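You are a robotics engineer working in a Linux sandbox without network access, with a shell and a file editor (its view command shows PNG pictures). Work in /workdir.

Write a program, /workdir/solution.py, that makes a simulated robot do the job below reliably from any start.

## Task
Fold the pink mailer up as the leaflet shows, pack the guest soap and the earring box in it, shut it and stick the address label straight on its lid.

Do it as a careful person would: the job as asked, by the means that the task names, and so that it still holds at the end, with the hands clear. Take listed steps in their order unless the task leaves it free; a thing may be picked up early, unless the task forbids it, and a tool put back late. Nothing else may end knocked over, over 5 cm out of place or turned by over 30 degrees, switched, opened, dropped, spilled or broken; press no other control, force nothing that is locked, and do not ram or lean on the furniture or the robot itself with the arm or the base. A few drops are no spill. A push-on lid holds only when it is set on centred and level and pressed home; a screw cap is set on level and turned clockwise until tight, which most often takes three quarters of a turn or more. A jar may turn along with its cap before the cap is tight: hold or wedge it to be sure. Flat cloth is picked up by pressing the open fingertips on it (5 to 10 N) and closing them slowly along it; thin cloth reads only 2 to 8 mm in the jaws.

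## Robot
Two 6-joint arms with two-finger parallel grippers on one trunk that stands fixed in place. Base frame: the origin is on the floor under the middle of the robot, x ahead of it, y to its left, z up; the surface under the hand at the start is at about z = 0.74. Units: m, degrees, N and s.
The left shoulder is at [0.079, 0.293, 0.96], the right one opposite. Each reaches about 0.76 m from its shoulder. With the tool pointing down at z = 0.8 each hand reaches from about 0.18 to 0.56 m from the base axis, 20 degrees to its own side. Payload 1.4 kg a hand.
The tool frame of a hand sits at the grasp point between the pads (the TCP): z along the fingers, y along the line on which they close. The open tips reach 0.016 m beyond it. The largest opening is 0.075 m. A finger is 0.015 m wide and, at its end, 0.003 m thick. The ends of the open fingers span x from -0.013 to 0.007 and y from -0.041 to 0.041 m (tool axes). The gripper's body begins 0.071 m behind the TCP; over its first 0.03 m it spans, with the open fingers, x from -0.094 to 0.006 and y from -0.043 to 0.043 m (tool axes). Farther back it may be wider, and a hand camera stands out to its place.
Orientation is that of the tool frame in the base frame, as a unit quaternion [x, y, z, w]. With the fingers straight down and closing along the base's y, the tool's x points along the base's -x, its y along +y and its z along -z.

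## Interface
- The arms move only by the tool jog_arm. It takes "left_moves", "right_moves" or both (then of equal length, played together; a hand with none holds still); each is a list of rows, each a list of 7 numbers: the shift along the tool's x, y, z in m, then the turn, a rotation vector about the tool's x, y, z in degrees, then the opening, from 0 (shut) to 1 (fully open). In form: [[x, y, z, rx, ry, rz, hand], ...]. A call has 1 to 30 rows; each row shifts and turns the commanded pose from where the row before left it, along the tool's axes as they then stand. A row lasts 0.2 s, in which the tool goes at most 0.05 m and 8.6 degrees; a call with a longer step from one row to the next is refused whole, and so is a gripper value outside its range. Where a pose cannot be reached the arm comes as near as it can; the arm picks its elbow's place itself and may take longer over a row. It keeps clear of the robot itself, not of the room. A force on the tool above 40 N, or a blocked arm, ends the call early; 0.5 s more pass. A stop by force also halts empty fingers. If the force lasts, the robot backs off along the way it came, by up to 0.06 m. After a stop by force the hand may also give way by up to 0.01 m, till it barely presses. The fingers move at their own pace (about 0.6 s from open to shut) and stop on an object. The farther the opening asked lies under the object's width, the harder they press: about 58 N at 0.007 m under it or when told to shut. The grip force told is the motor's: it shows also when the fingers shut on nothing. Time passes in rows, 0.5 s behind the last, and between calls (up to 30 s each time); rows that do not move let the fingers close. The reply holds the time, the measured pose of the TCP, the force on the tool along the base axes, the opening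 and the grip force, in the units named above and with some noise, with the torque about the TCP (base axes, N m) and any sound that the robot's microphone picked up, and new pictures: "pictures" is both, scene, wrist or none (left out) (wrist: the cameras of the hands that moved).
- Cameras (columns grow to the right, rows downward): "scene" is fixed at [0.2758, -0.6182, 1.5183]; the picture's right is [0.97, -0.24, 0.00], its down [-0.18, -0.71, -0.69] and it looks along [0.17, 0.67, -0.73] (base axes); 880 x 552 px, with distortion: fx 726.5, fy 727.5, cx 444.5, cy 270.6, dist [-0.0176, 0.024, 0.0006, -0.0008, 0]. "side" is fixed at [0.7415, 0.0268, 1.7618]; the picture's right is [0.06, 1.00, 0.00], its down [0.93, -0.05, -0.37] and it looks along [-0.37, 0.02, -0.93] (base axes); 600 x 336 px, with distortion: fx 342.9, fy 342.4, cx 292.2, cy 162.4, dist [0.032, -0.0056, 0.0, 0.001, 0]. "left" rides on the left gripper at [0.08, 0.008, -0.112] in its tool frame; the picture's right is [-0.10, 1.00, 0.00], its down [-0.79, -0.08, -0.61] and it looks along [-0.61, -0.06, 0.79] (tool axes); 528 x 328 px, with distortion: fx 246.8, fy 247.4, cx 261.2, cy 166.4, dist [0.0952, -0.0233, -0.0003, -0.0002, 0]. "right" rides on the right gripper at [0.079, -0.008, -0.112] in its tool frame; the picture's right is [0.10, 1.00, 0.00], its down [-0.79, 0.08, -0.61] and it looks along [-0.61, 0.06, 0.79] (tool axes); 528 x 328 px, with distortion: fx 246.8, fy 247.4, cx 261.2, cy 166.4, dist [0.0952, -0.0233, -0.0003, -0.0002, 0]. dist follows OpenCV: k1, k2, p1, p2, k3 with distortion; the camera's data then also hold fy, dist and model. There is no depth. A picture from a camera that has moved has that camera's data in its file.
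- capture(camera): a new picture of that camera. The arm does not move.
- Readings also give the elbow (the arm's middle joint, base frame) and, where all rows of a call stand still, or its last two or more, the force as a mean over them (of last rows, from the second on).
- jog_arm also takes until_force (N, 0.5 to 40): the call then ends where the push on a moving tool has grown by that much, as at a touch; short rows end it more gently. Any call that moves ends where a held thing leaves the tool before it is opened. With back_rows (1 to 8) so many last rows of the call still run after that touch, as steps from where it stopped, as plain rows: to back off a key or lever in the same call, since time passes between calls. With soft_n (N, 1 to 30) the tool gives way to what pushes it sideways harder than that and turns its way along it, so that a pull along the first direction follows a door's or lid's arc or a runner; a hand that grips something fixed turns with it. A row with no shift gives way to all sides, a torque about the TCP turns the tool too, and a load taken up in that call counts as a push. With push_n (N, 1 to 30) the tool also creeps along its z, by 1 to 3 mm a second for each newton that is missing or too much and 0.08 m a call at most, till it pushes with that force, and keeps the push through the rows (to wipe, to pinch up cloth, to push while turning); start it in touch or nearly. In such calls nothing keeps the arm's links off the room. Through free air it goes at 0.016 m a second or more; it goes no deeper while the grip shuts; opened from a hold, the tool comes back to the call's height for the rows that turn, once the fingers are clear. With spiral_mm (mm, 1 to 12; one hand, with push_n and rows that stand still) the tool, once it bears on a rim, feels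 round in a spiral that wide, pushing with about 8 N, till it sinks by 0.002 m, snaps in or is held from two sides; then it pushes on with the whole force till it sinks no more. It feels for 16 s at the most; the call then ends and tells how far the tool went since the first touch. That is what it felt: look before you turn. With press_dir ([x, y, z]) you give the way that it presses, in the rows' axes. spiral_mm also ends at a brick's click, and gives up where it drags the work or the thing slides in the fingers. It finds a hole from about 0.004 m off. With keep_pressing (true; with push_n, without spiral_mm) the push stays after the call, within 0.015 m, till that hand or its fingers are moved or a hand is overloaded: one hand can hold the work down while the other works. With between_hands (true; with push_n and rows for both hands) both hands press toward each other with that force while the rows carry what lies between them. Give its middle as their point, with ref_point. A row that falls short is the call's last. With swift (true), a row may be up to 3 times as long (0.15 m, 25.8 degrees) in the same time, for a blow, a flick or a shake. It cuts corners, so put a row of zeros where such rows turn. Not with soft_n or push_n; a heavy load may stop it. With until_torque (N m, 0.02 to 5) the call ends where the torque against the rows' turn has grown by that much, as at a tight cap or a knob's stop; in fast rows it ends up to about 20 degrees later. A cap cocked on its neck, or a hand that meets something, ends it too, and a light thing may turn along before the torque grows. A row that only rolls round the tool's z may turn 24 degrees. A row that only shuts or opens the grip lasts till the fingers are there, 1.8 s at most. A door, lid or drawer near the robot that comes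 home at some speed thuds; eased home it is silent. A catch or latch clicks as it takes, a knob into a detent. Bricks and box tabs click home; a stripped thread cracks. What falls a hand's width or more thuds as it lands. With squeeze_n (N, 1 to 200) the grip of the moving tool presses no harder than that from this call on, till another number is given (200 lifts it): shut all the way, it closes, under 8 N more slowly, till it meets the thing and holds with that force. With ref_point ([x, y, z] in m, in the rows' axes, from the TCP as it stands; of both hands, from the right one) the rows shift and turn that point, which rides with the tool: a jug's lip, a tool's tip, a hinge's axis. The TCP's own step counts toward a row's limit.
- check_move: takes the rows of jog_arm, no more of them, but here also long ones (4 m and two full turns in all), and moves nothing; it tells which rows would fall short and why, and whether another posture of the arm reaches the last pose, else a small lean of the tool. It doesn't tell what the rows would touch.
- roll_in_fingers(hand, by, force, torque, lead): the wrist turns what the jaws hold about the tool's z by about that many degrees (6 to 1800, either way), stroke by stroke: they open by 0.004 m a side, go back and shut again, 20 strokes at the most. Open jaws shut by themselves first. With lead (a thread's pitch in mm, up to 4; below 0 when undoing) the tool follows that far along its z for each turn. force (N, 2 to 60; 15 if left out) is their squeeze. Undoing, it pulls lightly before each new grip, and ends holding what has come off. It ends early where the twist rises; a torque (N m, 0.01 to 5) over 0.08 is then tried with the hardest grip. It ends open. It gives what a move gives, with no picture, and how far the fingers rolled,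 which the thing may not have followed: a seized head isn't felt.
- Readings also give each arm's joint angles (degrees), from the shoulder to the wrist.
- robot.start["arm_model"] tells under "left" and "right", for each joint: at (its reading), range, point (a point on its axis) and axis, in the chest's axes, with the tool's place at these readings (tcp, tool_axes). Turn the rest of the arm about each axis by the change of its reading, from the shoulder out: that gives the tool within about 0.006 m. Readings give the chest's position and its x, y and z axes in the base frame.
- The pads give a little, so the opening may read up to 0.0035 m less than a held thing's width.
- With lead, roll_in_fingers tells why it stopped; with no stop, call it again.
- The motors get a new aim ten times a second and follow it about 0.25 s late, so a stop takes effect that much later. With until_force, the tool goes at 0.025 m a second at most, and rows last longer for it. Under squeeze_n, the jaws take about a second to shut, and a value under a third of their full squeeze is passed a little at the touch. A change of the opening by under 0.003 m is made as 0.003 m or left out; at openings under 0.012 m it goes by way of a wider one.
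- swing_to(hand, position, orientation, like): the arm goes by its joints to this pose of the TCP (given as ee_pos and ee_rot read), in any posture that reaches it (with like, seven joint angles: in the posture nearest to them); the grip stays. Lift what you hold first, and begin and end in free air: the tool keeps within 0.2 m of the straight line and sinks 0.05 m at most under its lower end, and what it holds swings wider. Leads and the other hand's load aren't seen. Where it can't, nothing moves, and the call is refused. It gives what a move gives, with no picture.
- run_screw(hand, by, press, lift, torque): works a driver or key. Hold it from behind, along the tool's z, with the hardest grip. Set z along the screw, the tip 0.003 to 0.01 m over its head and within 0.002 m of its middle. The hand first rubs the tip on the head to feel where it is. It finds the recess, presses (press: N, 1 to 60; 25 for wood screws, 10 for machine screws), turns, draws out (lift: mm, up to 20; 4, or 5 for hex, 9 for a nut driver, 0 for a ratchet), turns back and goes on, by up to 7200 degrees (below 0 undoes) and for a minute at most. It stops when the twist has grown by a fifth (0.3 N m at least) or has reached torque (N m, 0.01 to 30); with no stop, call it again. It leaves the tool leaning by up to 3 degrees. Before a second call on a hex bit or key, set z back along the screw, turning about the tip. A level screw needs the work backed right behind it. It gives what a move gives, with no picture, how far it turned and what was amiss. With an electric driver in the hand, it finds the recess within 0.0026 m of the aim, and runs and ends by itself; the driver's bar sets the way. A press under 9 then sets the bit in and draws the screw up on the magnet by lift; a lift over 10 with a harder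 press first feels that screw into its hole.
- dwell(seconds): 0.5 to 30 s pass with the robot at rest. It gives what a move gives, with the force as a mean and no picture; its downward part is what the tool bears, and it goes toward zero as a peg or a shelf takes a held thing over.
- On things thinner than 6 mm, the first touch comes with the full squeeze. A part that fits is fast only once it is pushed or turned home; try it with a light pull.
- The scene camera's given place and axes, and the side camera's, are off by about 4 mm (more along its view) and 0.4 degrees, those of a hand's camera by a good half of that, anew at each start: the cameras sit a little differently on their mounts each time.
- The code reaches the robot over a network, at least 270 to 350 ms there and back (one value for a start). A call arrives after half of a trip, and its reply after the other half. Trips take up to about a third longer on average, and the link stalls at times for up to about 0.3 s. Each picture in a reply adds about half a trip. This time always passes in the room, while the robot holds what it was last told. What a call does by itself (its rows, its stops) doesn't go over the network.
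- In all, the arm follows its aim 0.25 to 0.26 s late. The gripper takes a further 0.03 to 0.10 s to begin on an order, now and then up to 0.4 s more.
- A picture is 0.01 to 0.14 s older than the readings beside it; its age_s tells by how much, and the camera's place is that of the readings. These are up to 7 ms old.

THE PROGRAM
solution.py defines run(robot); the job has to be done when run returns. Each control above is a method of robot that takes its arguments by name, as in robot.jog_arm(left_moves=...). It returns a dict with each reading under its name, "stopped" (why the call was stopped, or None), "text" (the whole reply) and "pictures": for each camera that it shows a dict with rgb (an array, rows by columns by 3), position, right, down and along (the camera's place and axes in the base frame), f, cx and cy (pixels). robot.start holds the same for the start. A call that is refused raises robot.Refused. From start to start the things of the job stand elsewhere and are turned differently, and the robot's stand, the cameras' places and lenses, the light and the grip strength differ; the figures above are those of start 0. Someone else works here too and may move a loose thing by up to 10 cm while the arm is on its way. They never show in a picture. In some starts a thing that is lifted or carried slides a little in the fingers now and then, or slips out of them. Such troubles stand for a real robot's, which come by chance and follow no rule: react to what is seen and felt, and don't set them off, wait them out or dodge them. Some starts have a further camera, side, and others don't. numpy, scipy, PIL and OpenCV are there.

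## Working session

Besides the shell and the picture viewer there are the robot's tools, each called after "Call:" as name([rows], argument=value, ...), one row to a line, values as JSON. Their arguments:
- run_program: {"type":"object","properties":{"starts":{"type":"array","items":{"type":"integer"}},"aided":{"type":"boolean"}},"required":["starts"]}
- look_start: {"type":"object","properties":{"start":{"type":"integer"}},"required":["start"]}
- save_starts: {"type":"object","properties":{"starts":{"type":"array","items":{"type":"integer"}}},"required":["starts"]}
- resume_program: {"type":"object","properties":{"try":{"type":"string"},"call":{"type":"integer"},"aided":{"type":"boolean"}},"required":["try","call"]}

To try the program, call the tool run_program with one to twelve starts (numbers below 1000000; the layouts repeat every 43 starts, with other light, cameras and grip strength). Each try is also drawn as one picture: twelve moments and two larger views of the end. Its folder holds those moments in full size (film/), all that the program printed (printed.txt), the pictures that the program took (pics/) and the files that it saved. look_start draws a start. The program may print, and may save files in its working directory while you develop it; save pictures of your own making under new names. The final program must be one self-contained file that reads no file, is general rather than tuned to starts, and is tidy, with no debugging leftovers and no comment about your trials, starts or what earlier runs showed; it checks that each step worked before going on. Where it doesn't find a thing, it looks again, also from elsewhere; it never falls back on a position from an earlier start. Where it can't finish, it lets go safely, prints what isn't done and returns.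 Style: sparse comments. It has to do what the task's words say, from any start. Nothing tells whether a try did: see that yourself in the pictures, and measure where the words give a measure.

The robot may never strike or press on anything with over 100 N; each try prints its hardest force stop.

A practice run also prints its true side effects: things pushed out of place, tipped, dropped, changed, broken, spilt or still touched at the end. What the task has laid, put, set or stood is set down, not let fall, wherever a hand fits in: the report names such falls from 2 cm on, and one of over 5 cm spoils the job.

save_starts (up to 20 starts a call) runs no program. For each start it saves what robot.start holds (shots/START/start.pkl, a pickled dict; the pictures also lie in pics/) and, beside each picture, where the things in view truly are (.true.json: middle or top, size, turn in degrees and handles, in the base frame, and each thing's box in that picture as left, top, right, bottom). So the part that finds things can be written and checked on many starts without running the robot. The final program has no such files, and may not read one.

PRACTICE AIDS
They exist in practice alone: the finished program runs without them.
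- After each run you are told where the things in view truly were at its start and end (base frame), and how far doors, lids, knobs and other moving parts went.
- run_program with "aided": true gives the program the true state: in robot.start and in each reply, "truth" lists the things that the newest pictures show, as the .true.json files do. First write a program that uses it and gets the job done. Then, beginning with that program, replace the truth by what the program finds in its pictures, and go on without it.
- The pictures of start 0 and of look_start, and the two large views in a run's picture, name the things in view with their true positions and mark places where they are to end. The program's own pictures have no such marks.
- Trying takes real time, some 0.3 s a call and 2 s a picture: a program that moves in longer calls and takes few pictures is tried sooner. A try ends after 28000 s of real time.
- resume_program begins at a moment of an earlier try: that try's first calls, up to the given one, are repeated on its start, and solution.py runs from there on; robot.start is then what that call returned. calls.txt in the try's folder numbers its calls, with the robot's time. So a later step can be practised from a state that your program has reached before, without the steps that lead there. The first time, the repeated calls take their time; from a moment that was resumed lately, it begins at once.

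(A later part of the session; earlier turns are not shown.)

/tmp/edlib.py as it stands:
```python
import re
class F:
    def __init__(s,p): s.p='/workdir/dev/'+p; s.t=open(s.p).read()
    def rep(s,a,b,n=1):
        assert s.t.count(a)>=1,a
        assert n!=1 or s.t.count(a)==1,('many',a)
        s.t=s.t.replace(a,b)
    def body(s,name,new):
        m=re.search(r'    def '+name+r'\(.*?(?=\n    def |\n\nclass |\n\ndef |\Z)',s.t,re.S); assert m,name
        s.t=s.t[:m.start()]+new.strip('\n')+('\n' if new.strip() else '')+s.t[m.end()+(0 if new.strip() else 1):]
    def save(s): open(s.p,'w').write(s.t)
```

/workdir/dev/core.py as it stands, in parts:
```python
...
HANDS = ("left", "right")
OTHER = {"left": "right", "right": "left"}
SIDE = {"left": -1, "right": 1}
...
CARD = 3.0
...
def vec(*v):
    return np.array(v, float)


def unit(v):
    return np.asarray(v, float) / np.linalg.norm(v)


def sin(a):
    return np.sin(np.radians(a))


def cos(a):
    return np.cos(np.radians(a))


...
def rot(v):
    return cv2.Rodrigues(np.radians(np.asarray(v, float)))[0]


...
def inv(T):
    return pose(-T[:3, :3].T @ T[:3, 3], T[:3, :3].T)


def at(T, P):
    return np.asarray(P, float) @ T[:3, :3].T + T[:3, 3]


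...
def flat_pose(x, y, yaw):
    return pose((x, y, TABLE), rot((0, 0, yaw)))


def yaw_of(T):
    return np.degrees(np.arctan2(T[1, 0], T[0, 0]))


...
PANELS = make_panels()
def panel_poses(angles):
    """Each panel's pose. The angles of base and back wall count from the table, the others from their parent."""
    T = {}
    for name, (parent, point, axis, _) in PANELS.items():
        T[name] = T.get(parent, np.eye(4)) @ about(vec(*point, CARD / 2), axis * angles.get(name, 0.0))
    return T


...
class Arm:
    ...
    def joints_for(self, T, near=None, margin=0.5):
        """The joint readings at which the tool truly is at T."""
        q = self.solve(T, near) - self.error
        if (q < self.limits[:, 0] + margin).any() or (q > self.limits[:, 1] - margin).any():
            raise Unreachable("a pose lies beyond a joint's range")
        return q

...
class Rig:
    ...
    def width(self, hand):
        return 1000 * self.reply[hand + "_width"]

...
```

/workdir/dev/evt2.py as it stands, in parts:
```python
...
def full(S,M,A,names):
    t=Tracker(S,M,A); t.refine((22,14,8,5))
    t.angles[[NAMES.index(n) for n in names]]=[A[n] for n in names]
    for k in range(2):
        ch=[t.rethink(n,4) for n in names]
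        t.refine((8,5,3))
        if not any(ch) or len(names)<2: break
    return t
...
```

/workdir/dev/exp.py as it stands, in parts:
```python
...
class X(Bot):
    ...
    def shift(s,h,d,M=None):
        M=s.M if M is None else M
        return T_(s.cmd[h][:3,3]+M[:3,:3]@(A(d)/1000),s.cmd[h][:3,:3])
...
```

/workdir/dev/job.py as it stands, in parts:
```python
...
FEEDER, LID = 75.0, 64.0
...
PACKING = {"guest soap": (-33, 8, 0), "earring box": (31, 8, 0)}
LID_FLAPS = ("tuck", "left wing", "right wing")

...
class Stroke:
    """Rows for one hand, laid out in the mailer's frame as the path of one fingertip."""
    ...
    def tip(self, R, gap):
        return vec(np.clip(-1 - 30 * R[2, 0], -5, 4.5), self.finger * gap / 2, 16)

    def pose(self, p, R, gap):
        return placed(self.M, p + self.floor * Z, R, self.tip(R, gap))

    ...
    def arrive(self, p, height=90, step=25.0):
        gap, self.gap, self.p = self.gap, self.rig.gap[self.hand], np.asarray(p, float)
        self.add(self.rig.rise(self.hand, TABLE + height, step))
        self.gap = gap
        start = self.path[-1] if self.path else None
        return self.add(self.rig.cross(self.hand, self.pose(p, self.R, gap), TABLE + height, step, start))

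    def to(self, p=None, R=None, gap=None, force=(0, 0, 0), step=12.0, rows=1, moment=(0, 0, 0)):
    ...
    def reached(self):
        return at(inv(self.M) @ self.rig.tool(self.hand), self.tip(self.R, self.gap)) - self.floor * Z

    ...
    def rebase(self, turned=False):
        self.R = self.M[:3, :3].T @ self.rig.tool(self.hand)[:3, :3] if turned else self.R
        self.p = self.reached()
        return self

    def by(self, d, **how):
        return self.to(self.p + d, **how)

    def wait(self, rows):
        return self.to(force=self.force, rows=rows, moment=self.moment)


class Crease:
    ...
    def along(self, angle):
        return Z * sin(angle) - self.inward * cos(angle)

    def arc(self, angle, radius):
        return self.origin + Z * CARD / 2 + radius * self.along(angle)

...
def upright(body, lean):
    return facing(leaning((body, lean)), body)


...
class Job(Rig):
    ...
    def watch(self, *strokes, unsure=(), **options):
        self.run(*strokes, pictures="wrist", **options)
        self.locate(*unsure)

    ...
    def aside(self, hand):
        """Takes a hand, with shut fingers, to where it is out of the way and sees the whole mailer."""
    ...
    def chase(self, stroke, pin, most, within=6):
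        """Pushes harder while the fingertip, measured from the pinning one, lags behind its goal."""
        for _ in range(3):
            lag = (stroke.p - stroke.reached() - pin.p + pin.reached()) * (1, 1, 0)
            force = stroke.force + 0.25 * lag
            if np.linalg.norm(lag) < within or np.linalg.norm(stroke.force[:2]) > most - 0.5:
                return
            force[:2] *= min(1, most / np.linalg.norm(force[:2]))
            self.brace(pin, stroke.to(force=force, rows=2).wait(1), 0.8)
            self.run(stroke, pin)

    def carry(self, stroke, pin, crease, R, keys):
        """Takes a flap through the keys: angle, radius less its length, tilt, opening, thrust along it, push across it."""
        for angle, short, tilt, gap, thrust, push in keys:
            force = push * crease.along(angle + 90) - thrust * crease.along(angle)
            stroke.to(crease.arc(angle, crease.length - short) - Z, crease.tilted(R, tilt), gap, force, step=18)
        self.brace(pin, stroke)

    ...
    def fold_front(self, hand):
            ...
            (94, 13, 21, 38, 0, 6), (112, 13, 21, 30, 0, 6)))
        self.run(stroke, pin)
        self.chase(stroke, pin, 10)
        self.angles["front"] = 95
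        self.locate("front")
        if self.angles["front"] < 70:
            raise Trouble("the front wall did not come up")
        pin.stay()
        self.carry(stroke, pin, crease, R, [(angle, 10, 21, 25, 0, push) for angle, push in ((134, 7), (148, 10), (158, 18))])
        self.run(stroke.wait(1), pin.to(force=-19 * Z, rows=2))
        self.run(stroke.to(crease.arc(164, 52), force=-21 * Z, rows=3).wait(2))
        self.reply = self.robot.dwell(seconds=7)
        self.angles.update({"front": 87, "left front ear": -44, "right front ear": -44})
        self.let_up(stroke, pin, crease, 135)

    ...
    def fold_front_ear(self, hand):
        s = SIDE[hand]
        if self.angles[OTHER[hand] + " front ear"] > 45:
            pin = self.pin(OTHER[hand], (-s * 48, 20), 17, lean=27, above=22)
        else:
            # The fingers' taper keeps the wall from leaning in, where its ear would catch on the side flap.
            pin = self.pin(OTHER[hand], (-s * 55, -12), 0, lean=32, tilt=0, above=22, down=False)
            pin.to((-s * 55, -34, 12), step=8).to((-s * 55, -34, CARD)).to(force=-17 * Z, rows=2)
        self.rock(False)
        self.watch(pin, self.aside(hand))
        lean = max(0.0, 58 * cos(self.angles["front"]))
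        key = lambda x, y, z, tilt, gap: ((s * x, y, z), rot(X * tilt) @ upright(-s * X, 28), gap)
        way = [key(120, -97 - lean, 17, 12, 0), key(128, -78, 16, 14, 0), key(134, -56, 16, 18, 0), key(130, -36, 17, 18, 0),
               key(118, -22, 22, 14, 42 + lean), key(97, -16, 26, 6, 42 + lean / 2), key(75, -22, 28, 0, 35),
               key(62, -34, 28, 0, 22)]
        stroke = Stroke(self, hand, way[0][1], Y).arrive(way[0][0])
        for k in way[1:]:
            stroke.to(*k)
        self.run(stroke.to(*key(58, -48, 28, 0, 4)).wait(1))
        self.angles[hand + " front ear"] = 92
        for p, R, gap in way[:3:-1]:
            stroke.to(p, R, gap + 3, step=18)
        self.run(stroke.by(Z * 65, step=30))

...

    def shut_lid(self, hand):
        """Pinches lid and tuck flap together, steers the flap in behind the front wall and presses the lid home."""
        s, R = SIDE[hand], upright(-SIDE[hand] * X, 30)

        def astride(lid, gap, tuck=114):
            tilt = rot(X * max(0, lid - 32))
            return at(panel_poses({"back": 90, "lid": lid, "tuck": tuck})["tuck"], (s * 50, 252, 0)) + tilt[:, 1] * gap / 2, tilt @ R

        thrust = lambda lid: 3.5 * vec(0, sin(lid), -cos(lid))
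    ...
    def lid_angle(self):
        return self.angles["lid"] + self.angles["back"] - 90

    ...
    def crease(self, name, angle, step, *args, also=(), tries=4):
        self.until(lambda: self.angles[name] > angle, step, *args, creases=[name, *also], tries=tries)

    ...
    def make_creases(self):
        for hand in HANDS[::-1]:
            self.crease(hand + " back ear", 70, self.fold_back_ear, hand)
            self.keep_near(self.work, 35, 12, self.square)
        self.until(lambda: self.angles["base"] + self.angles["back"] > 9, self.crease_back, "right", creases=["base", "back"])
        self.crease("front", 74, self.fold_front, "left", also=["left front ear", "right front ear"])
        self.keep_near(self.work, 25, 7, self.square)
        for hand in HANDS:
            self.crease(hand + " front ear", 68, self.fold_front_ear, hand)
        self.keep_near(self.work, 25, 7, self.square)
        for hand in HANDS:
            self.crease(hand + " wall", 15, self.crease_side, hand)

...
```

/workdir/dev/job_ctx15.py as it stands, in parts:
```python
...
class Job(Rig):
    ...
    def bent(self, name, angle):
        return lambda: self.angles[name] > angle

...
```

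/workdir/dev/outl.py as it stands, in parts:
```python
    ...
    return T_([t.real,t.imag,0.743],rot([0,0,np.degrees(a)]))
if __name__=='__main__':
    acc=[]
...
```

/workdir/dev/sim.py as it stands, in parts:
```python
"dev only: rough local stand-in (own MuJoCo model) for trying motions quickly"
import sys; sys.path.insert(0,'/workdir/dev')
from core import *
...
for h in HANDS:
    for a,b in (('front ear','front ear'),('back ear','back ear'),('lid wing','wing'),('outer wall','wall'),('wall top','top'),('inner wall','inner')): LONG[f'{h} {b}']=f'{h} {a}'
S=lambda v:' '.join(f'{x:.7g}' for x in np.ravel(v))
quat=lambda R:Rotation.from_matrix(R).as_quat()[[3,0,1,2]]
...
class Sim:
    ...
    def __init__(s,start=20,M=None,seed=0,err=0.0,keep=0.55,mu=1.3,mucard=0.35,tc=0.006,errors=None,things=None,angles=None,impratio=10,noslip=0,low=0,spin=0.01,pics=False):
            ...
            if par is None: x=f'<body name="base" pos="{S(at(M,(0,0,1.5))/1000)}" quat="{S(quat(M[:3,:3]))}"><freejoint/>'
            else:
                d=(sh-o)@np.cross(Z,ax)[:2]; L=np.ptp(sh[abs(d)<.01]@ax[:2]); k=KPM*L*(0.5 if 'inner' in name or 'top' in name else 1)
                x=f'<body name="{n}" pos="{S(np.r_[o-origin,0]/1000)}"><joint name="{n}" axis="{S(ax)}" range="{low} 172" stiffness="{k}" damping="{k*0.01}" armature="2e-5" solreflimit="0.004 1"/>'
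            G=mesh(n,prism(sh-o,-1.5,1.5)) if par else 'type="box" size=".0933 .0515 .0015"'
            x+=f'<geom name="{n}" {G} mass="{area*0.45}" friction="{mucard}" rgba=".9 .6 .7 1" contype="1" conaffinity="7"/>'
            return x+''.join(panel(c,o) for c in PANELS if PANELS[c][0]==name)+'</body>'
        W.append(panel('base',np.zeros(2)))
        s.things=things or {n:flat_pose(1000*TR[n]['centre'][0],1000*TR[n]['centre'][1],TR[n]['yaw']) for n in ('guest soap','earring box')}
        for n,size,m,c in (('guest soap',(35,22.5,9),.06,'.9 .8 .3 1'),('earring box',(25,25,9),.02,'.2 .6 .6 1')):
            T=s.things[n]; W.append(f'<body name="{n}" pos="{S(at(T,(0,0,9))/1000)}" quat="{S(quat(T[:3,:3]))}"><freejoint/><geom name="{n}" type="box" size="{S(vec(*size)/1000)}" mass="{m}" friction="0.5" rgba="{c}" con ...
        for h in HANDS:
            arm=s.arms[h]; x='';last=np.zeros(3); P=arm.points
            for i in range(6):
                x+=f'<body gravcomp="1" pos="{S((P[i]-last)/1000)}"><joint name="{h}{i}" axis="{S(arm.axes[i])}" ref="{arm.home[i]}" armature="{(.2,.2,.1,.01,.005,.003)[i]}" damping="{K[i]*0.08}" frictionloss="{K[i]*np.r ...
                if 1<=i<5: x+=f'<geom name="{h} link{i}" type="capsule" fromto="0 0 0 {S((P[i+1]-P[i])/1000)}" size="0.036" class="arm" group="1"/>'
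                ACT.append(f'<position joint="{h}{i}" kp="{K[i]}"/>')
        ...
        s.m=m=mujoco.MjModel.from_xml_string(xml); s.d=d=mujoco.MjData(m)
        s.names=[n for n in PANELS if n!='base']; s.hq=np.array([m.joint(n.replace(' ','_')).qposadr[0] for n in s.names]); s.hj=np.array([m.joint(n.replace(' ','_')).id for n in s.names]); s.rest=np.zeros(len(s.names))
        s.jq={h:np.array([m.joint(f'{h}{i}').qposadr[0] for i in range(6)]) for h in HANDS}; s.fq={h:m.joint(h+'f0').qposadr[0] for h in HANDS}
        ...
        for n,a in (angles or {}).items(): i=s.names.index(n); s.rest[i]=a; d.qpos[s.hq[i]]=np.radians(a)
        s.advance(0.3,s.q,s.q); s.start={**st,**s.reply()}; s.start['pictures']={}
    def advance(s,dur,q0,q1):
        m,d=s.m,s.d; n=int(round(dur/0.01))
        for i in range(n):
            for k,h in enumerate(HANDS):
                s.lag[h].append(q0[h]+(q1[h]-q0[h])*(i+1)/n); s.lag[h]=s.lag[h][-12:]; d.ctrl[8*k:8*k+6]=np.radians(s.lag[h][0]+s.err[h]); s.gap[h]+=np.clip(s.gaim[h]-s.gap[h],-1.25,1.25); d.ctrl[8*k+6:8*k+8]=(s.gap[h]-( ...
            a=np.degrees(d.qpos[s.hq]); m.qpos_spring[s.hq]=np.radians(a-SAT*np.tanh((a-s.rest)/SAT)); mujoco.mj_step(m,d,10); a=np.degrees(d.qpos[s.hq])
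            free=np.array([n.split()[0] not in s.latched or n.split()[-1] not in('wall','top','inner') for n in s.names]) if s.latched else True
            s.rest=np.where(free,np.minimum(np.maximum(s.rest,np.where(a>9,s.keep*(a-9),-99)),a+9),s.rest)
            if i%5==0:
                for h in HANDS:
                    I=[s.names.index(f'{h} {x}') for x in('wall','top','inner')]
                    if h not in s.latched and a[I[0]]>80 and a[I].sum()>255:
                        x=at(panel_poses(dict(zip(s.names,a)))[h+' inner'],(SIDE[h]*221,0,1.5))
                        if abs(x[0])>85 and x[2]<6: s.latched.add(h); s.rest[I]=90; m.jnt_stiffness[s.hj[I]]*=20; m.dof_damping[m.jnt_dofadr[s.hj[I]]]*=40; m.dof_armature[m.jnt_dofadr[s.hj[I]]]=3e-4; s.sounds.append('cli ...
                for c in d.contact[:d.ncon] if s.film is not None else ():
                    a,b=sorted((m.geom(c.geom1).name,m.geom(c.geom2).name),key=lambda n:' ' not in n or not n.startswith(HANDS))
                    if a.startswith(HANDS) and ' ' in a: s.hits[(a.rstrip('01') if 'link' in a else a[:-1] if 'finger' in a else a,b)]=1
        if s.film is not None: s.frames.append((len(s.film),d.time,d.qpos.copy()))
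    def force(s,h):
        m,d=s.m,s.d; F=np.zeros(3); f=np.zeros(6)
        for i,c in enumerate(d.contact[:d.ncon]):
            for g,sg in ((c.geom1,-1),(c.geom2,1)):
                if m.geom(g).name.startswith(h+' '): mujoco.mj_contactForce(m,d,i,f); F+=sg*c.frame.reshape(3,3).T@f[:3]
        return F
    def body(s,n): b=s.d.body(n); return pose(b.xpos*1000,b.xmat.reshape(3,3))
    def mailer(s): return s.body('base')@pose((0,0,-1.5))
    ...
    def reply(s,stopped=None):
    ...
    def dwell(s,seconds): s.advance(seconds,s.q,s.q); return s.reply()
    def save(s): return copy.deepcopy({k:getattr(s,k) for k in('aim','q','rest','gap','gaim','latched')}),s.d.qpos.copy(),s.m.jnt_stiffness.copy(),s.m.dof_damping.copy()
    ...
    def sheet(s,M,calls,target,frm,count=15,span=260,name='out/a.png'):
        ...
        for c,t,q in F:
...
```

```bash
cd /workdir; cp dev/job.py dev/job_ctx19a.py; cp dev/core.py dev/core_ctx19a.py; for s in 135 138 146 169; do python3 dev/show.py 056_start$s 'sweep_flap|fold_tuck|hold_lid|leave|fold_wing|chase' | cut -c1-200 | grep -v 'fold_front' | tail -n +3 | head -24; done
```

```text
44 137s chase:327 l[-36 -15 55] F[-1 -2 3] w30 r[34 19 3] F[0 3 19] w0 M(-9,3,-3) B=22 F=112 LBE=91 RBE=90
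170 512s sweep_flap:683 l[-66 60 108] F[0 0 1] w2 r[27 22 192] F[2 -5 -1] w50 M(-5,9,1) soap(-34,13,12,-90,t0) box(27,17,13,89,t0) B=90 F=89 LBE=89 LFE=89 LI=97 LT=82 LW=90 RFE=90 RI=100 RT=79 RW=90 T
171 514s chase:327 l[-63 56 108] F[0 1 0] w2 r[26 38 196] F[1 -5 -1] w50 M(-4,4,1) soap(-33,9,12,-90,t0) box(29,13,12,89,t0) T=-13
172 516s chase:327 l[-63 53 107] F[1 -1 2] w2 r[26 42 197] F[3 -8 -1] w49 M(-4,2,2) soap(-32,6,12,-90,t0) box(29,10,12,89,t0) T=-15
173 518s sweep_flap:688 l[-65 57 108] F[-1 9 1] w2 r[22 38 151] F[0 -5 13] w47 M(-3,3,4,t4) soap(-31,6,15,-87,t4) box(29,13,15,91,t4) LWg=-3 T=-32
174 522s fold_tuck:701 l[-64 54 108] F[-2 3 2] w2 r[25 38 240] F[0 1 -2] w52 M(-5,0,2,t2) soap(-32,4,14,-89,t2) box(29,8,14,89,t2) T=-14
175 525s leave:694 l[-147 54 150] F[-2 6 0] w43 M(-5,0,2) soap(-32,4,12,-89,t0) box(29,8,12,89,t0) LWg=-1
179 540s sweep_flap:683 l[-63 54 108] F[-1 -8 0] w2 r[25 46 198] F[2 0 1] w49 M(-6,1,-1) soap(-34,7,12,-92,t0) box(28,7,12,87,t0) L=4 LWg=1 T=40
180 544s sweep_flap:688 l[-63 52 108] F[2 0 1] w2 r[32 35 137] F[2 -6 1] w54 M(-5,1,3) soap(-32,5,12,-88,t0) box(30,8,12,91,t0) L=-1 T=108
181 547s fold_tuck:701 l[-43 46 146] F[7 1 14] w2 r[36 18 216] F[-9 8 -14] w54 M(46,-7,-3,t19) soap(18,-3,67,-92,t19) box(76,-4,87,87,t19) L=-3 LWg=-2 T=106
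182 550s leave:694 l[-148 50 150] F[1 0 -3] w43 M(42,22,-3,t22) soap(7,27,83,-90,t22) box(65,25,103,87,t22) LWg=2
203 607s sweep_flap:688 l[-64 53 106] F[-1 -1 1] w2 r[62 46 109] F[2 1 1] w48 M(-8,-0,1) soap(-48,0,12,-89,t0) box(14,0,12,86,t0) L=-0 RWg=124 T=64
204 610s fold_wing:710 l[-67 51 106] F[-3 -3 2] w2 r[54 50 106] F[9 -4 2] w5 M(-11,-4,1) soap(-52,-3,12,-90,t0) box(10,-4,12,86,t0) RWg=172
205 613s leave:694 l[-149 54 153] F[2 -8 0] w44 M(-15,-5,-1) soap(-56,-2,12,-91,t0) box(6,-4,12,84,t0) LWg=-1
208 620s sweep_flap:688 l[-64 45 108] F[-1 0 1] w48 r[52 51 108] F[2 -1 0] w5 M(-16,0,-3) soap(-57,4,13,-92,t0) box(4,0,13,83,t0) L=-2 LWg=128
209 622s fold_wing:710 l[-55 48 106] F[-2 -5 1] w7 r[51 48 107] F[4 -2 0] w5 M(-15,-7,-0) soap(-56,-5,13,-89,t0) box(5,-6,13,86,t0) LWg=172
210 626s leave:694 r[153 37 111] F[-1 5 -1] w52 M(-8,-1,4,t1) soap(-49,-4,13,-86,t1) box(14,-0,13,90,t1) L=-0 RWg=103
213 631s leave:694 l[-151 35 110] F[-2 6 -1] w52 M(-8,-3,0) soap(-48,-4,12,-89,t0) box(14,-3,12,86,t0) LWg=102
61 190s chase:327 l[-39 -15 52] F[-3 -4 2] w30 r[30 23 3] F[3 2 22] w0 M(-0,20,-6) B=24 F=107 LBE=91 RBE=89
73 214s chase:327 l[-36 -22 50] F[1 1 1] w30 r[34 25 4] F[0 1 20] w0 M(2,12,-1) F=76 LFE=-10 RFE=-10
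84 246s chase:327 l[-37 -24 49] F[0 -3 1] w30 r[33 26 4] F[1 -1 22] w0 M(0,11,-1) F=115
66 202s chase:327 l[-35 -16 53] F[1 -4 4] w30 r[42 10 1] F[-2 3 19] w0 M(12,15,-9) B=18 F=98 LBE=90 RBE=88
205 577s sweep_flap:683 l[-64 57 106] F[-3 -5 0] w3 r[27 56 199] F[4 2 0] w50 M(14,4,-5) soap(-41,11,12,-93,t0) box(22,11,12,-93,t0) B=90 F=89 L=2 LFE=90 LI=99 LT=81 LW=90 LWg=4 RBE=90 RFE=90 RI=102 R
206 579s chase:327 l[-64 59 107] F[-2 -9 0] w3 r[28 51 197] F[2 8 2] w50 M(15,6,-6) soap(-40,13,12,-94,t0) box(23,12,12,-94,t0) T=35
207 583s sweep_flap:688 l[-64 56 106] F[1 2 2] w2 r[31 35 146] F[0 -5 0] w54 M(18,7,-2) soap(-38,10,12,-90,t0) box(27,14,12,-90,t0) L=-2 LWg=0 T=106
208 586s fold_tuck:701 l[-43 58 142] F[3 -1 10] w2 r[37 32 220] F[-5 3 -16] w55 M(69,10,-3,t17) soap(13,15,62,-90,t17) box(75,18,82,-90,t17) LWg=4
209 589s leave:694 l[-146 56 152] F[2 -5 -1] w44 M(61,32,-3,t19) soap(1,37,78,-88,t19) box(62,40,95,-89,t19) L=-4 LWg=1 T=102
214 626s sweep_flap:683 l[-65 56 106] F[-4 -5 -1] w2 r[27 52 197] F[4 2 0] w49 M(-0,18,-4) soap(-37,7,11,87,t0) box(27,5,11,88,t0) B=90 F=89 L=3 LBE=90 LFE=90 LI=97 LT=82 LW=90 LWg=2 RBE=90 RFE=90 RI=
215 628s chase:327 l[-64 58 106] F[-2 -9 -1] w2 r[27 46 195] F[3 5 1] w49 M(1,19,-5) soap(-36,8,11,86,t0) box(28,6,11,87,t0) T=40
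216 631s sweep_flap:688 l[-64 58 106] F[-1 5 1] w2 r[35 40 134] F[0 0 2] w48 M(2,22,-1) soap(-34,9,11,90,t0) box(30,10,11,90,t0) L=1 T=35
217 634s fold_tuck:701 l[-63 56 106] F[0 0 0] w2 r[25 35 239] F[1 0 -4] w53 M(2,20,-1) soap(-34,6,11,90,t0) box(30,8,11,91,t0) 
218 637s leave:694 l[-147 54 151] F[0 -2 -2] w44 M(2,20,-1) 
222 654s sweep_flap:688 l[-64 54 107] F[2 -5 1] w2 r[31 37 139] F[0 -2 4] w48 M(0,20,-1) soap(-36,6,11,91,t0) box(28,8,11,91,t0) T=122
223 657s fold_tuck:701 l[-64 53 107] F[1 -4 1] w2 r[24 36 240] F[-2 4 0] w52 M(-1,18,-1) soap(-37,4,11,91,t0) box(27,7,11,91,t0) T=66
224 661s leave:694 l[-147 50 150] F[1 -2 -1] w47 M(-1,18,-1) 
228 679s sweep_flap:688 l[-63 49 108] F[-3 3 2] w2 r[62 42 107] F[2 -1 2] w47 M(-1,16,-0) soap(-37,1,11,90,t0) box(28,4,11,91,t0) RWg=125
229 681s fold_wing:710 l[-66 49 108] F[-5 -3 2] w2 r[53 45 104] F[7 -6 5] w5 M(-5,15,-1) soap(-39,-1,11,89,t0) box(25,2,11,90,t0) RWg=172
230 685s leave:694 l[-147 47 151] F[1 0 -1] w46 M(-8,15,-2) soap(-43,1,11,88,t0) box(22,2,11,89,t0) 
233 692s sweep_flap:688 l[-63 44 108] F[0 -6 1] w48 r[51 44 106] F[2 2 -2] w5 M(-8,15,-3) soap(-43,0,11,89,t0) box(21,2,12,89,t0) LWg=134
234 694s fold_wing:710 l[-55 46 105] F[-7 -1 2] w6 r[52 44 105] F[5 -1 1] w5 M(-6,14,-2) soap(-41,-2,11,89,t0) box(23,-0,11,90,t0) LWg=172
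235 698s leave:694 r[152 32 109] F[-2 3 -1] w53 M(-0,17,1) soap(-36,0,11,92,t0) box(28,4,12,92,t0) RWg=103
238 703s leave:694 l[-152 34 109] F[0 3 -2] w52 M(0,19,-1) soap(-35,2,11,90,t0) box(29,5,11,91,t0) LWg=102
```

```bash
cd /workdir; python3 - <<'E'
import sys; sys.path.insert(0,'/tmp')
from edlib import F
f=F('sim.py')
f.rep("m.qpos_spring[s.hq]=np.radians(a-SAT*np.tanh((a-s.rest)/SAT))","m.qpos_spring[s.hq]=np.radians(a-s.sat*np.tanh((a-s.rest+s.shift)/s.sat))")
f.rep("s.rest=np.zeros(len(s.names))","s.rest=np.zeros(len(s.names)); s.sat=np.full(len(s.names),SAT); s.shift=np.zeros(len(s.names))")
f.rep("    def force(s,h):","""    def linear(s,name,k,band=7):
        "k in N mm/deg, with a friction band"
        i=s.names.index(name); j=s.hj[i]; dof=s.m.jnt_dofadr[j]; s.m.jnt_stiffness[j]=np.degrees(k)/1000; s.m.dof_damping[dof]=np.degrees(k)/1000*0.02; s.m.dof_frictionloss[dof]=k*band/1000
        s.m.dof_solimp[dof,:3]=(.99,.999,.001); s.m.dof_solref[dof]=(.004,1); s.sat[i]=1000; s.shift[i]=band; s.m.jnt_range[j,0]=-1
    def force(s,h):""")
f.save()

f=F('job.py')
# front wall
f.rep('''        self.carry(stroke, pin, crease, R, [(angle, 10, 21, 25, 0, push) for angle, push in ((134, 7), (148, 10), (158, 18))])
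        self.run(stroke.wait(1), pin.to(force=-19 * Z, rows=2))
        self.run(stroke.to(crease.arc(164, 52), force=-21 * Z, rows=3).wait(2))
        self.reply = self.robot.dwell(seconds=7)
        self.angles.update({"front": 87, "left front ear": -44, "right front ear": -44})
''','''        self.carry(stroke, pin, crease, R, ((134, 10, 21, 25, 0, 7), (143, 10, 21, 25, 0, 11)))
        self.run(stroke.wait(1), pin.to(force=-19 * Z, rows=2))
        self.run(stroke.rebase().to(force=20 * crease.along(240), rows=3).wait(2))
        # A crease sets the more, the farther and the longer it is bent.
        _, y, z = stroke.reached()
        bend = 180 - np.degrees(np.arctan2(z - CARD, y + 51.5))
        self.reply = self.robot.dwell(seconds=float(np.interp(bend, (147, 151, 156, 162), (28, 16, 9, 4))))
        ears = np.interp(bend, (147, 162), (-12, -44))
        self.angles.update({"front": 87, "left front ear": ears, "right front ear": ears})
''')
f.rep('self.crease("front", 74,','self.crease("front", 80,')
f.rep('''            lag = (stroke.p - stroke.reached() - pin.p + pin.reached()) * (1, 1, 0)
            force = stroke.force + 0.25 * lag
            if np.linalg.norm(lag) < within or np.linalg.norm(stroke.force[:2]) > most - 0.5:
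                return
''','''            ahead = unit(stroke.force * (1, 1, 0))
            lag = (stroke.p - stroke.reached() - pin.p + pin.reached()) @ ahead
            force = stroke.force + 0.25 * lag * ahead
            if lag < within or np.linalg.norm(stroke.force[:2]) > most - 0.5:
                return
''')
f.rep('''            pin = self.pin(OTHER[hand], (-s * 55, -12), 0, lean=32, tilt=0, above=22, down=False)
            pin.to((-s * 55, -34, 12), step=8)''','''            pin = self.pin(OTHER[hand], (-s * 55, 12), 0, lean=32, tilt=0, above=30, down=False)
            pin.to((-s * 55, 12, 10), step=10).to((-s * 55, -34, 10))''')
f.body('shut_lid','''
    def pin_wall(self, hand):
        """Two fingertips, lying low beside the lid's way, that press on the top of a side wall."""
        s = SIDE[hand]
        stroke = Stroke(self, hand, upright(-s * X, 56), gap=30).arrive((s * 104, -28, 82), 120)
        return stroke.to((s * 89, -28, 74)).wait(1).to((s * 89, -28, LID), step=5).to(force=-14 * Z, rows=2).wait(1)

    def shut_lid(self, hand):
        """Pinches lid and tuck flap together and steers the flap in behind the front wall."""
        s, R = SIDE[hand], upright(-SIDE[hand] * X, P.lean)

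        def astride(lid, gap, tuck=114):
            tilt = rot(X * max(0, lid - 32))
            return at(panel_poses({"back": 90, "lid": lid, "tuck": tuck})["tuck"], (s * P.x, 252, 0)) + tilt[:, 1] * gap / 2, tilt @ R

        thrust = lambda lid: P.thrust * vec(0, sin(lid), -cos(lid))
        pin = self.pin_wall(OTHER[hand])
        self.watch(pin, self.aside(hand), squeeze_n=200)
        lid = self.lid_angle()
        p, axes = astride(lid, 52)
        stroke = Stroke(self, hand, axes, gap=52).arrive(p + 55 * Z, 205)
        self.run(stroke.wait(1).to(p, step=10).wait(1))
        for angle in np.arange(lid, max(lid, 30) + 1, 6):
            stroke.to(*astride(angle, 52, np.interp(angle, (0, 14, 30), (122, 124, 118))), force=thrust(angle))
        self.run(stroke.wait(1))
        stroke.gap = 0
        self.run(stroke.wait(4), squeeze_n=P.sq)
        for angles in P.steps:
            for angle in angles:
                stroke.to(*astride(angle, 40), force=thrust(angle), step=9)
            self.run(stroke.wait(1))
        self.angles.update(lid=74, tuck=102)
        stroke.rebase(True).gap = self.width(hand)
        self.run(stroke.to(gap=stroke.gap + 14, rows=2).wait(1).by(-45 * stroke.R[:, 2], step=15))
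        self.run(pin.to(rows=2).by(vec(-s * 20, 0, 20)))
''')
f.rep("LID_FLAPS = (","class P:\n    lean=30; x=30; thrust=3.5; sq=9; steps=((36,42,48),(53,58),(62,66))\n\n\nLID_FLAPS = (") 
f.t=f.t.replace("class P:","class PAR:").replace("P.lean","PAR.lean").replace("s * P.x","s * PAR.x").replace("P.thrust","PAR.thrust").replace("P.sq)","PAR.sq)").replace("P.steps","PAR.steps")
f.save()
E
cat > /tmp/ts.py <<'E'
import sys,os; sys.path.insert(0,'/workdir/dev')
from first import *
from sim import Sim
import job
M=flat_pose(402,10,-95)
def make(T0=60,mu=.7,L0=0,k=1,wing=(102,103),things=((-33,8),(31,8)),kl=1):
    A={'front':90,'back':90,'tuck':T0,'lid':L0}
    for h,w in zip(HANDS,wing): A.update({h+' front ear':90,h+' back ear':90,h+' wall':90,h+' top':90,h+' inner':90,h+' wing':w})
    th={n:M@pose((*p,3),rot(Z*90)) for n,p in zip(('guest soap','earring box'),things)}
    sim=Sim(4,M=M,mu=mu,mucard=0.4,angles=A,things=th)
    for n in ('front','back'): i=sim.names.index(n); sim.m.jnt_stiffness[sim.hj[i]]*=20; sim.m.dof_damping[sim.m.jnt_dofadr[sim.hj[i]]]*=40; sim.m.dof_armature[sim.m.jnt_dofadr[sim.hj[i]]]=3e-4
    sim.linear('lid',4.3*k*kl); sim.linear('tuck',4.3*k)
    if L0<9: sim.shift[sim.names.index('lid')]=0
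    if T0<9: sim.shift[sim.names.index('tuck')]=0
    return sim
def jobfor(sim,out,dx=0,dy=0,dz=0,dl=0,verbose=0):
    class J(Job):
        SWEEP=110; DWELL=1
        def note(j,e): out.append(str(e)); return e
        def locate(j,*a,**k):
            m=sim.mailer(); j.M=flat_pose(m[0,3],m[1,3],yaw_of(m))@pose((dx,dy,dz)); j.angles.update(sim.angles()); j.angles['lid']+=dl
        def run(j,*s,**k):
            k.pop('pictures',0); r=Job.run(j,*s,**k); a=sim.angles(); m=inv(M)@sim.mailer(); t=np.degrees(np.arccos(min(1,m[2,2])))
            out.append(f"{a['lid']:.0f}/{a['tuck']:.0f}"+(f"t{t:.0f}" if t>2 else '')+(f"(w{j.width('left'):.0f},y{m[1,3]:.0f})" if verbose else '')+(' '+j.reply.get('hits','') if verbose>1 else '')); return r
    j=J(sim); j.locate(); return j
def start(sim,j):
    for h in HANDS:
        T=j.aside(h).path[-1]; q=sim.arms[h].joints_for(T); sim.q[h]=q; sim.aim[h]=T; j.aim[h]=T; sim.d.qpos[sim.jq[h]]=np.radians(q); sim.lag[h]=[]
    sim.advance(.1,sim.q,sim.q); j.reply=sim.reply()
def trial(dx=0,dy=0,dz=0,dl=0,verbose=0,film=0,**kw):
    sim=make(**kw); out=[]; j=jobfor(sim,out,dx,dy,dz,dl,verbose); start(sim,j)
    if film or verbose>1: sim.film=[]
    j.shut_lid('left'); m=inv(M)@sim.mailer(); a=sim.angles(); tip=at(panel_poses(a)['tuck'],(0,267,1.5))
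    if film: sim.sheet(M,range(2,9),(0,0,100),(-1,-.25,.2),20,300)
    return ('OK ' if tip[1]>-50 and tip[2]<59 else 'NO ')+' '.join(out)+f' M{m[:2,3].round()} {yaw_of(m):.0f}'
CASES=[dict(),dict(mu=.55),dict(mu=.9),dict(dy=6),dict(dy=-6),dict(dz=4),dict(dz=-4),dict(k=1.4),dict(k=.7),dict(dl=6,dy=-4),dict(dl=-6,dy=4),dict(L0=-6,T0=50,mu=.6),dict(L0=10,T0=68),dict(dx=4,dz=3,dy=4,mu=.6,k=1.3),dict(dx=-4,dz=-3,dy=-4,mu=.6,k=1.3),dict(kl=1.5,mu=.6)]
def one(kw):
    kw=dict(kw)
    for k in list(kw):
        if hasattr(PAR,k): setattr(PAR,k,kw.pop(k))
    try: return trial(**kw)
    except Exception as e: return 'NO '+repr(e)+traceback.format_exc()[-200:]
def batch(cases,**common):
    import multiprocessing as mp
    with mp.Pool(2) as p: R=p.map(one,[{**c,**common} for c in cases],1)
    for c,r in zip(cases,R): print(r,c)
    print(common,sum(r.startswith('OK') for r in R),'/',len(R))
if __name__=='__main__':
    t=time.time(); print(trial(verbose=2,film=1)); print(time.time()-t)
E
export OMP_NUM_THREADS=1; python3 /tmp/ts.py
```

```text
Traceback (most recent call last):
  File "/tmp/ts.py", line 49, in <module>
    t=time.time(); print(trial(verbose=2,film=1)); print(time.time()-t)
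                         ~~~~~^^^^^^^^^^^^^^^^^^
  File "/tmp/ts.py", line 31, in trial
    sim=make(**kw); out=[]; j=jobfor(sim,out,dx,dy,dz,dl,verbose); start(sim,j)
  File "/tmp/ts.py", line 10, in make
    sim=Sim(4,M=M,mu=mu,mucard=0.4,angles=A,things=th)
  File "/workdir/dev/sim.py", line 61, in __init__
    s.names=[n for n in PANELS if n!='base']; s.hq=np.array([m.joint(n.replace(' ','_')).qposadr[0] for n in s.names]); s.hj=np.array([m.joint(n.replace(' ','_')).id for n in s.names]); s.rest=np.zeros(len(s.names)); s.sat=np.full(len(s.names),SAT); s.shift=np.zeros(len(s.names))
                                                             ~~~~~~~^^^^^^^^^^^^^^^^^^^^
KeyError: "Invalid name 'back'. Valid names: ['front', 'left0', 'left1', 'left2', 'left3', 'left4', 'left5', 'left_front_ear', 'left_inner', 'left_top', 'left_wall', 'leftf0', 'leftf1', 'right0', 'right1', 'right2', 'right3', 'right4', 'right5', 'right_front_ear', 'right_inner', 'right_top', 'right_wall', 'rightf0', 'rightf1']"
```

```bash
cd /workdir; python3 - <<'E'
import sys; sys.path.insert(0,'/tmp')
from edlib import F
f=F('sim.py')
f.rep("S=lambda v:","PANELS=dict(PANELS); PANELS['back']=('base',*PANELS['back'][1:])\nS=lambda v:")
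f.save()
E
export OMP_NUM_THREADS=1; python3 /tmp/ts.py
```

```text
OK 0/56(w-2,y0) r.f0>RT r.f1>RT 9/98(w52,y0) l.f1>tuck r.f0>RT r.f1>RT 39/99(w52,y2) l.f1>tuck r.f0>RT r.f1>RT 37/114(w39,y4) l.f0>lid l.f1>tuck r.f0>RT r.f1>RT 56/114(w34,y5) l.f0>lid l.f1>tuck r.f0>RT r.f1>RT 67/111(w31,y6) l.f0>lid l.f1>tuck r.f0>RT r.f1>RT 75/105(w28,y8) l.f0>lid l.f1>tuck r.f0>RT r.f1>RT 76/100(w42,y9) l.f0>lid l.f1>tuck r.f0>RT r.f1>RT 75/101(w42,y9) r.f0>RT r.f1>RT r.f1>RWg M[2. 9.] -4
4.291323184967041
```

View /workdir/out/a.png

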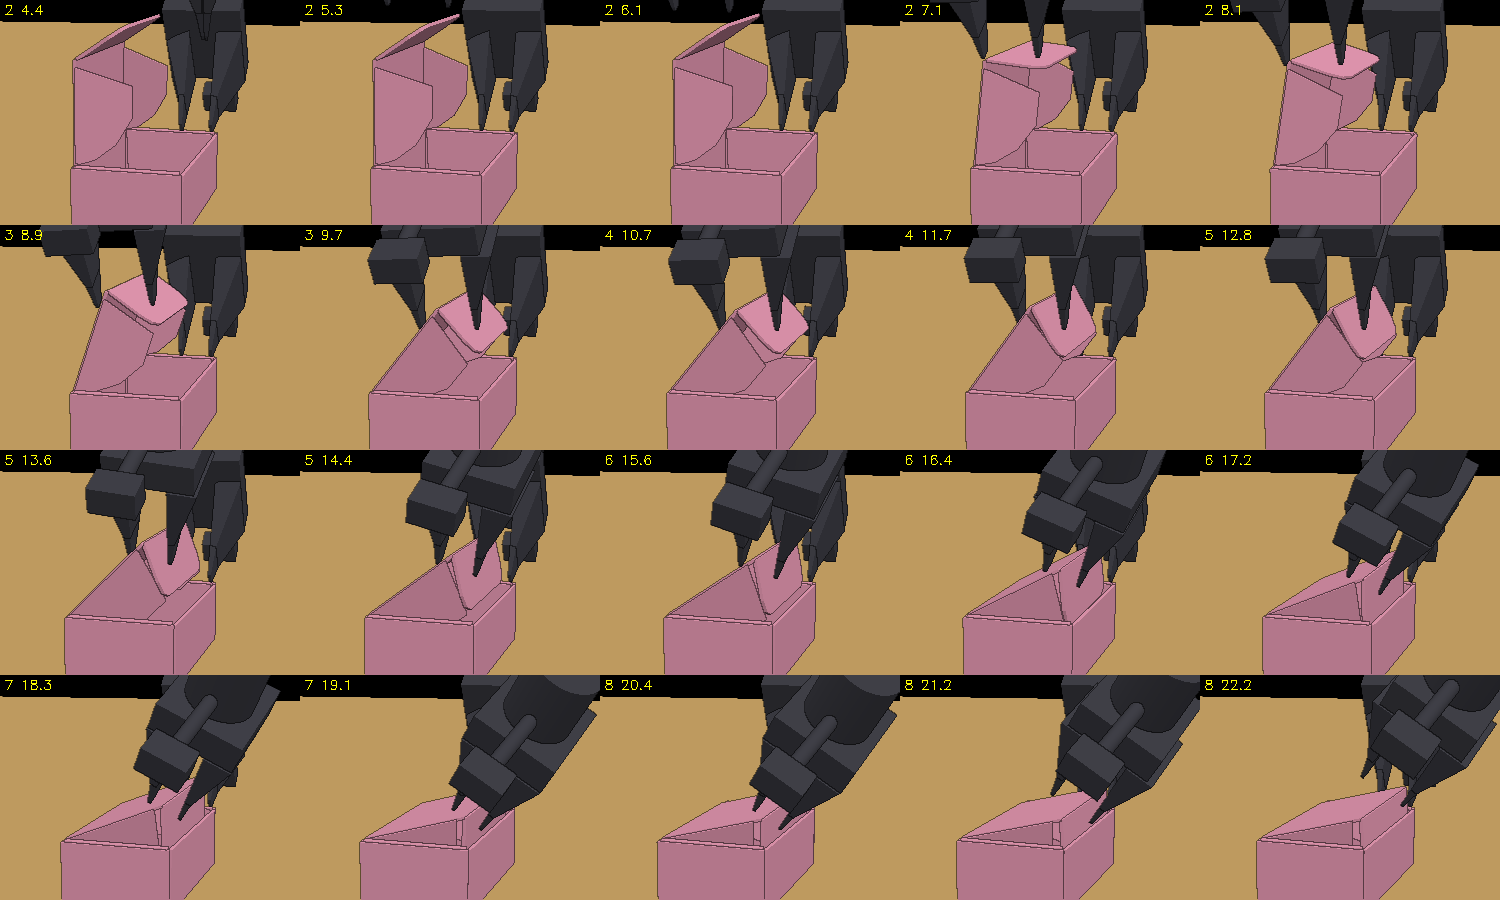

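```bash
cd /workdir; export OMP_NUM_THREADS=1; cat > /tmp/b1.py <<'E'
import sys; sys.path.insert(0,'/tmp')
from ts import *
batch(CASES,verbose=1)
E
time python3 /tmp/b1.py
```

```text
OK 0/56(w-2,y0) 9/98(w52,y0) 39/99(w52,y2) 37/114(w39,y4) 56/114(w34,y5) 67/111(w31,y6) 75/105(w28,y8) 76/100(w42,y9) 75/101(w42,y9) M[2. 9.] -4 {}
NO 0/56(w-2,y0) 18/88(w52,y0) 47/88(w52,y3) 48/96(w33,y7) 67/59(w-1,y11) 73/56(w-1,y11) 77/55(w-1,y11) 55/55(w13,y11) 55/56(w13,y11) M[ 2. 11.] -5 {'mu': 0.55}
OK 0/56(w-2,y0) 4/102(w52,y0) 33/105(w52,y2) 32/114(w44,y3) 52/114(w39,y3) 64/114(w35,y4) 72/113(w32,y6) 73/101(w46,y8) 72/102(w46,y8) M[2. 8.] -3 {'mu': 0.9}
OK 0/56(w-2,y0) 10/99(w52,y0) 41/100(w52,y3) 39/114(w37,y6) 58/113(w33,y7) 69/109(w30,y10) 76/104(w28,y13) 77/100(w42,y14) 76/100(w42,y14) M[ 2. 14.] -6 {'dy': 6}
NO 0/56(w-2,y0) -1/58(w52,y0) 8/56(w52,y0) 5/52(w46,y-0) 23/42(w39,y-2) 34/40(w38,y-2) 42/39(w37,y-2) 34/42(w51,y-1) 34/42(w51,y-1) M[ 1. -1.] 1 {'dy': -6}
NO 0/56(w-2,y-0) 16/90t6(w52,y1) 46/71(w52,y32) 57/59(w-1,y39) 63/57(w-1,y39) 68/57(w-1,y39) 71/58(w-1,y39) 41/57(w13,y43) 40/56(w13,y43) M[-0. 43.] -2 {'dz': 4}
OK 0/56(w-2,y0) 11/101(w52,y1) 41/100(w52,y3) 39/114(w42,y4) 57/114(w37,y5) 69/112(w34,y6) 75/111(w31,y8) 75/101(w45,y8) 74/101(w45,y8) M[-0.  8.] -3 {'dz': -4}
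NO 0/55(w-2,y0) 11/93(w52,y0) 41/92(w52,y3) 41/100(w44,y5) 59/97(w36,y7) 71/89(w30,y10) 78/80(w23,y15) 49/60(w37,y16) 49/59(w37,y16) M[ 4. 16.] -8 {'k': 1.4}
OK 0/57(w-2,y0) 7/101(w52,y0) 38/105(w52,y2) 37/115(w40,y3) 56/114(w35,y4) 67/114(w31,y5) 75/114(w27,y7) 76/100(w41,y9) 75/101(w41,y9) M[2. 9.] -4 {'k': 0.7}
NO 0/56(w-2,y0) -3/54(w52,y0) 8/54(w52,y-0) 5/49(w44,y-1) 23/43(w40,y-2) 33/43(w40,y-2) 41/42(w39,y-2) 33/45(w53,y-2) 34/45(w53,y-2) M[ 1. -2.] 1 {'dl': 6, 'dy': -4}
OK 0/56(w-2,y0) 9/97(w52,y0) 45/92(w52,y3) 45/103(w34,y8) 60/101(w28,y10) 60/101(w30,y17) 71/103(w24,y20) 71/102(w38,y20) 70/102(w38,y20) M[ 6. 20.] -9 {'dl': -6, 'dy': 4}
NO -3/46(w-2,y-0) -4/44(w52,y0) 8/44(w52,y-0) 4/45(w41,y-1) 23/43(w40,y-1) 33/44(w40,y-1) 41/44(w40,y-0) 33/45(w54,y-0) 33/44(w54,y-0) M[ 2. -0.] 0 {'L0': -6, 'T0': 50, 'mu': 0.6}
OK 7/64(w-2,y0) 12/100(w52,y0) 29/108(w52,y1) 28/115(w42,y2) 52/114(w38,y3) 64/114(w34,y4) 71/114(w31,y6) 73/102(w45,y7) 72/102(w45,y8) M[2. 8.] -3 {'L0': 10, 'T0': 68}
NO 0/55(w-2,y-0) 26/80t9(w52,y1) 50/66(w52,y30) 57/58(w-1,y42) 65/56(w-1,y42) 70/56(w-1,y42) 73/56(w-1,y42) 45/57(w13,y47) 45/57(w13,y47) M[-1. 47.] -2 {'dx': 4, 'dz': 3, 'dy': 4, 'mu': 0.6, 'k': 1.3}
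OK 0/55(w-2,y0) -11/105(w52,y0) 30/109(w53,y1) 31/114(w46,y1) 51/112(w42,y2) 62/111(w39,y2) 66/114(w36,y4) 65/104(w50,y5) 62/104(w50,y5) M[4. 5.] -1 {'dx': -4, 'dz': -3, 'dy': -4, 'mu': 0.6, 'k': 1.3}
OK 0/56(w-2,y0) 7/99(w52,y0) 37/102(w52,y2) 35/114(w41,y3) 53/114(w37,y3) 64/114(w34,y5) 71/113(w31,y6) 72/102(w45,y8) 71/103(w45,y8) M[2. 8.] -4 {'kl': 1.5, 'mu': 0.6}
{'verbose': 1} 9 / 16
real	0m27.464s
user	0m53.077s
sys	0m0.169s
```

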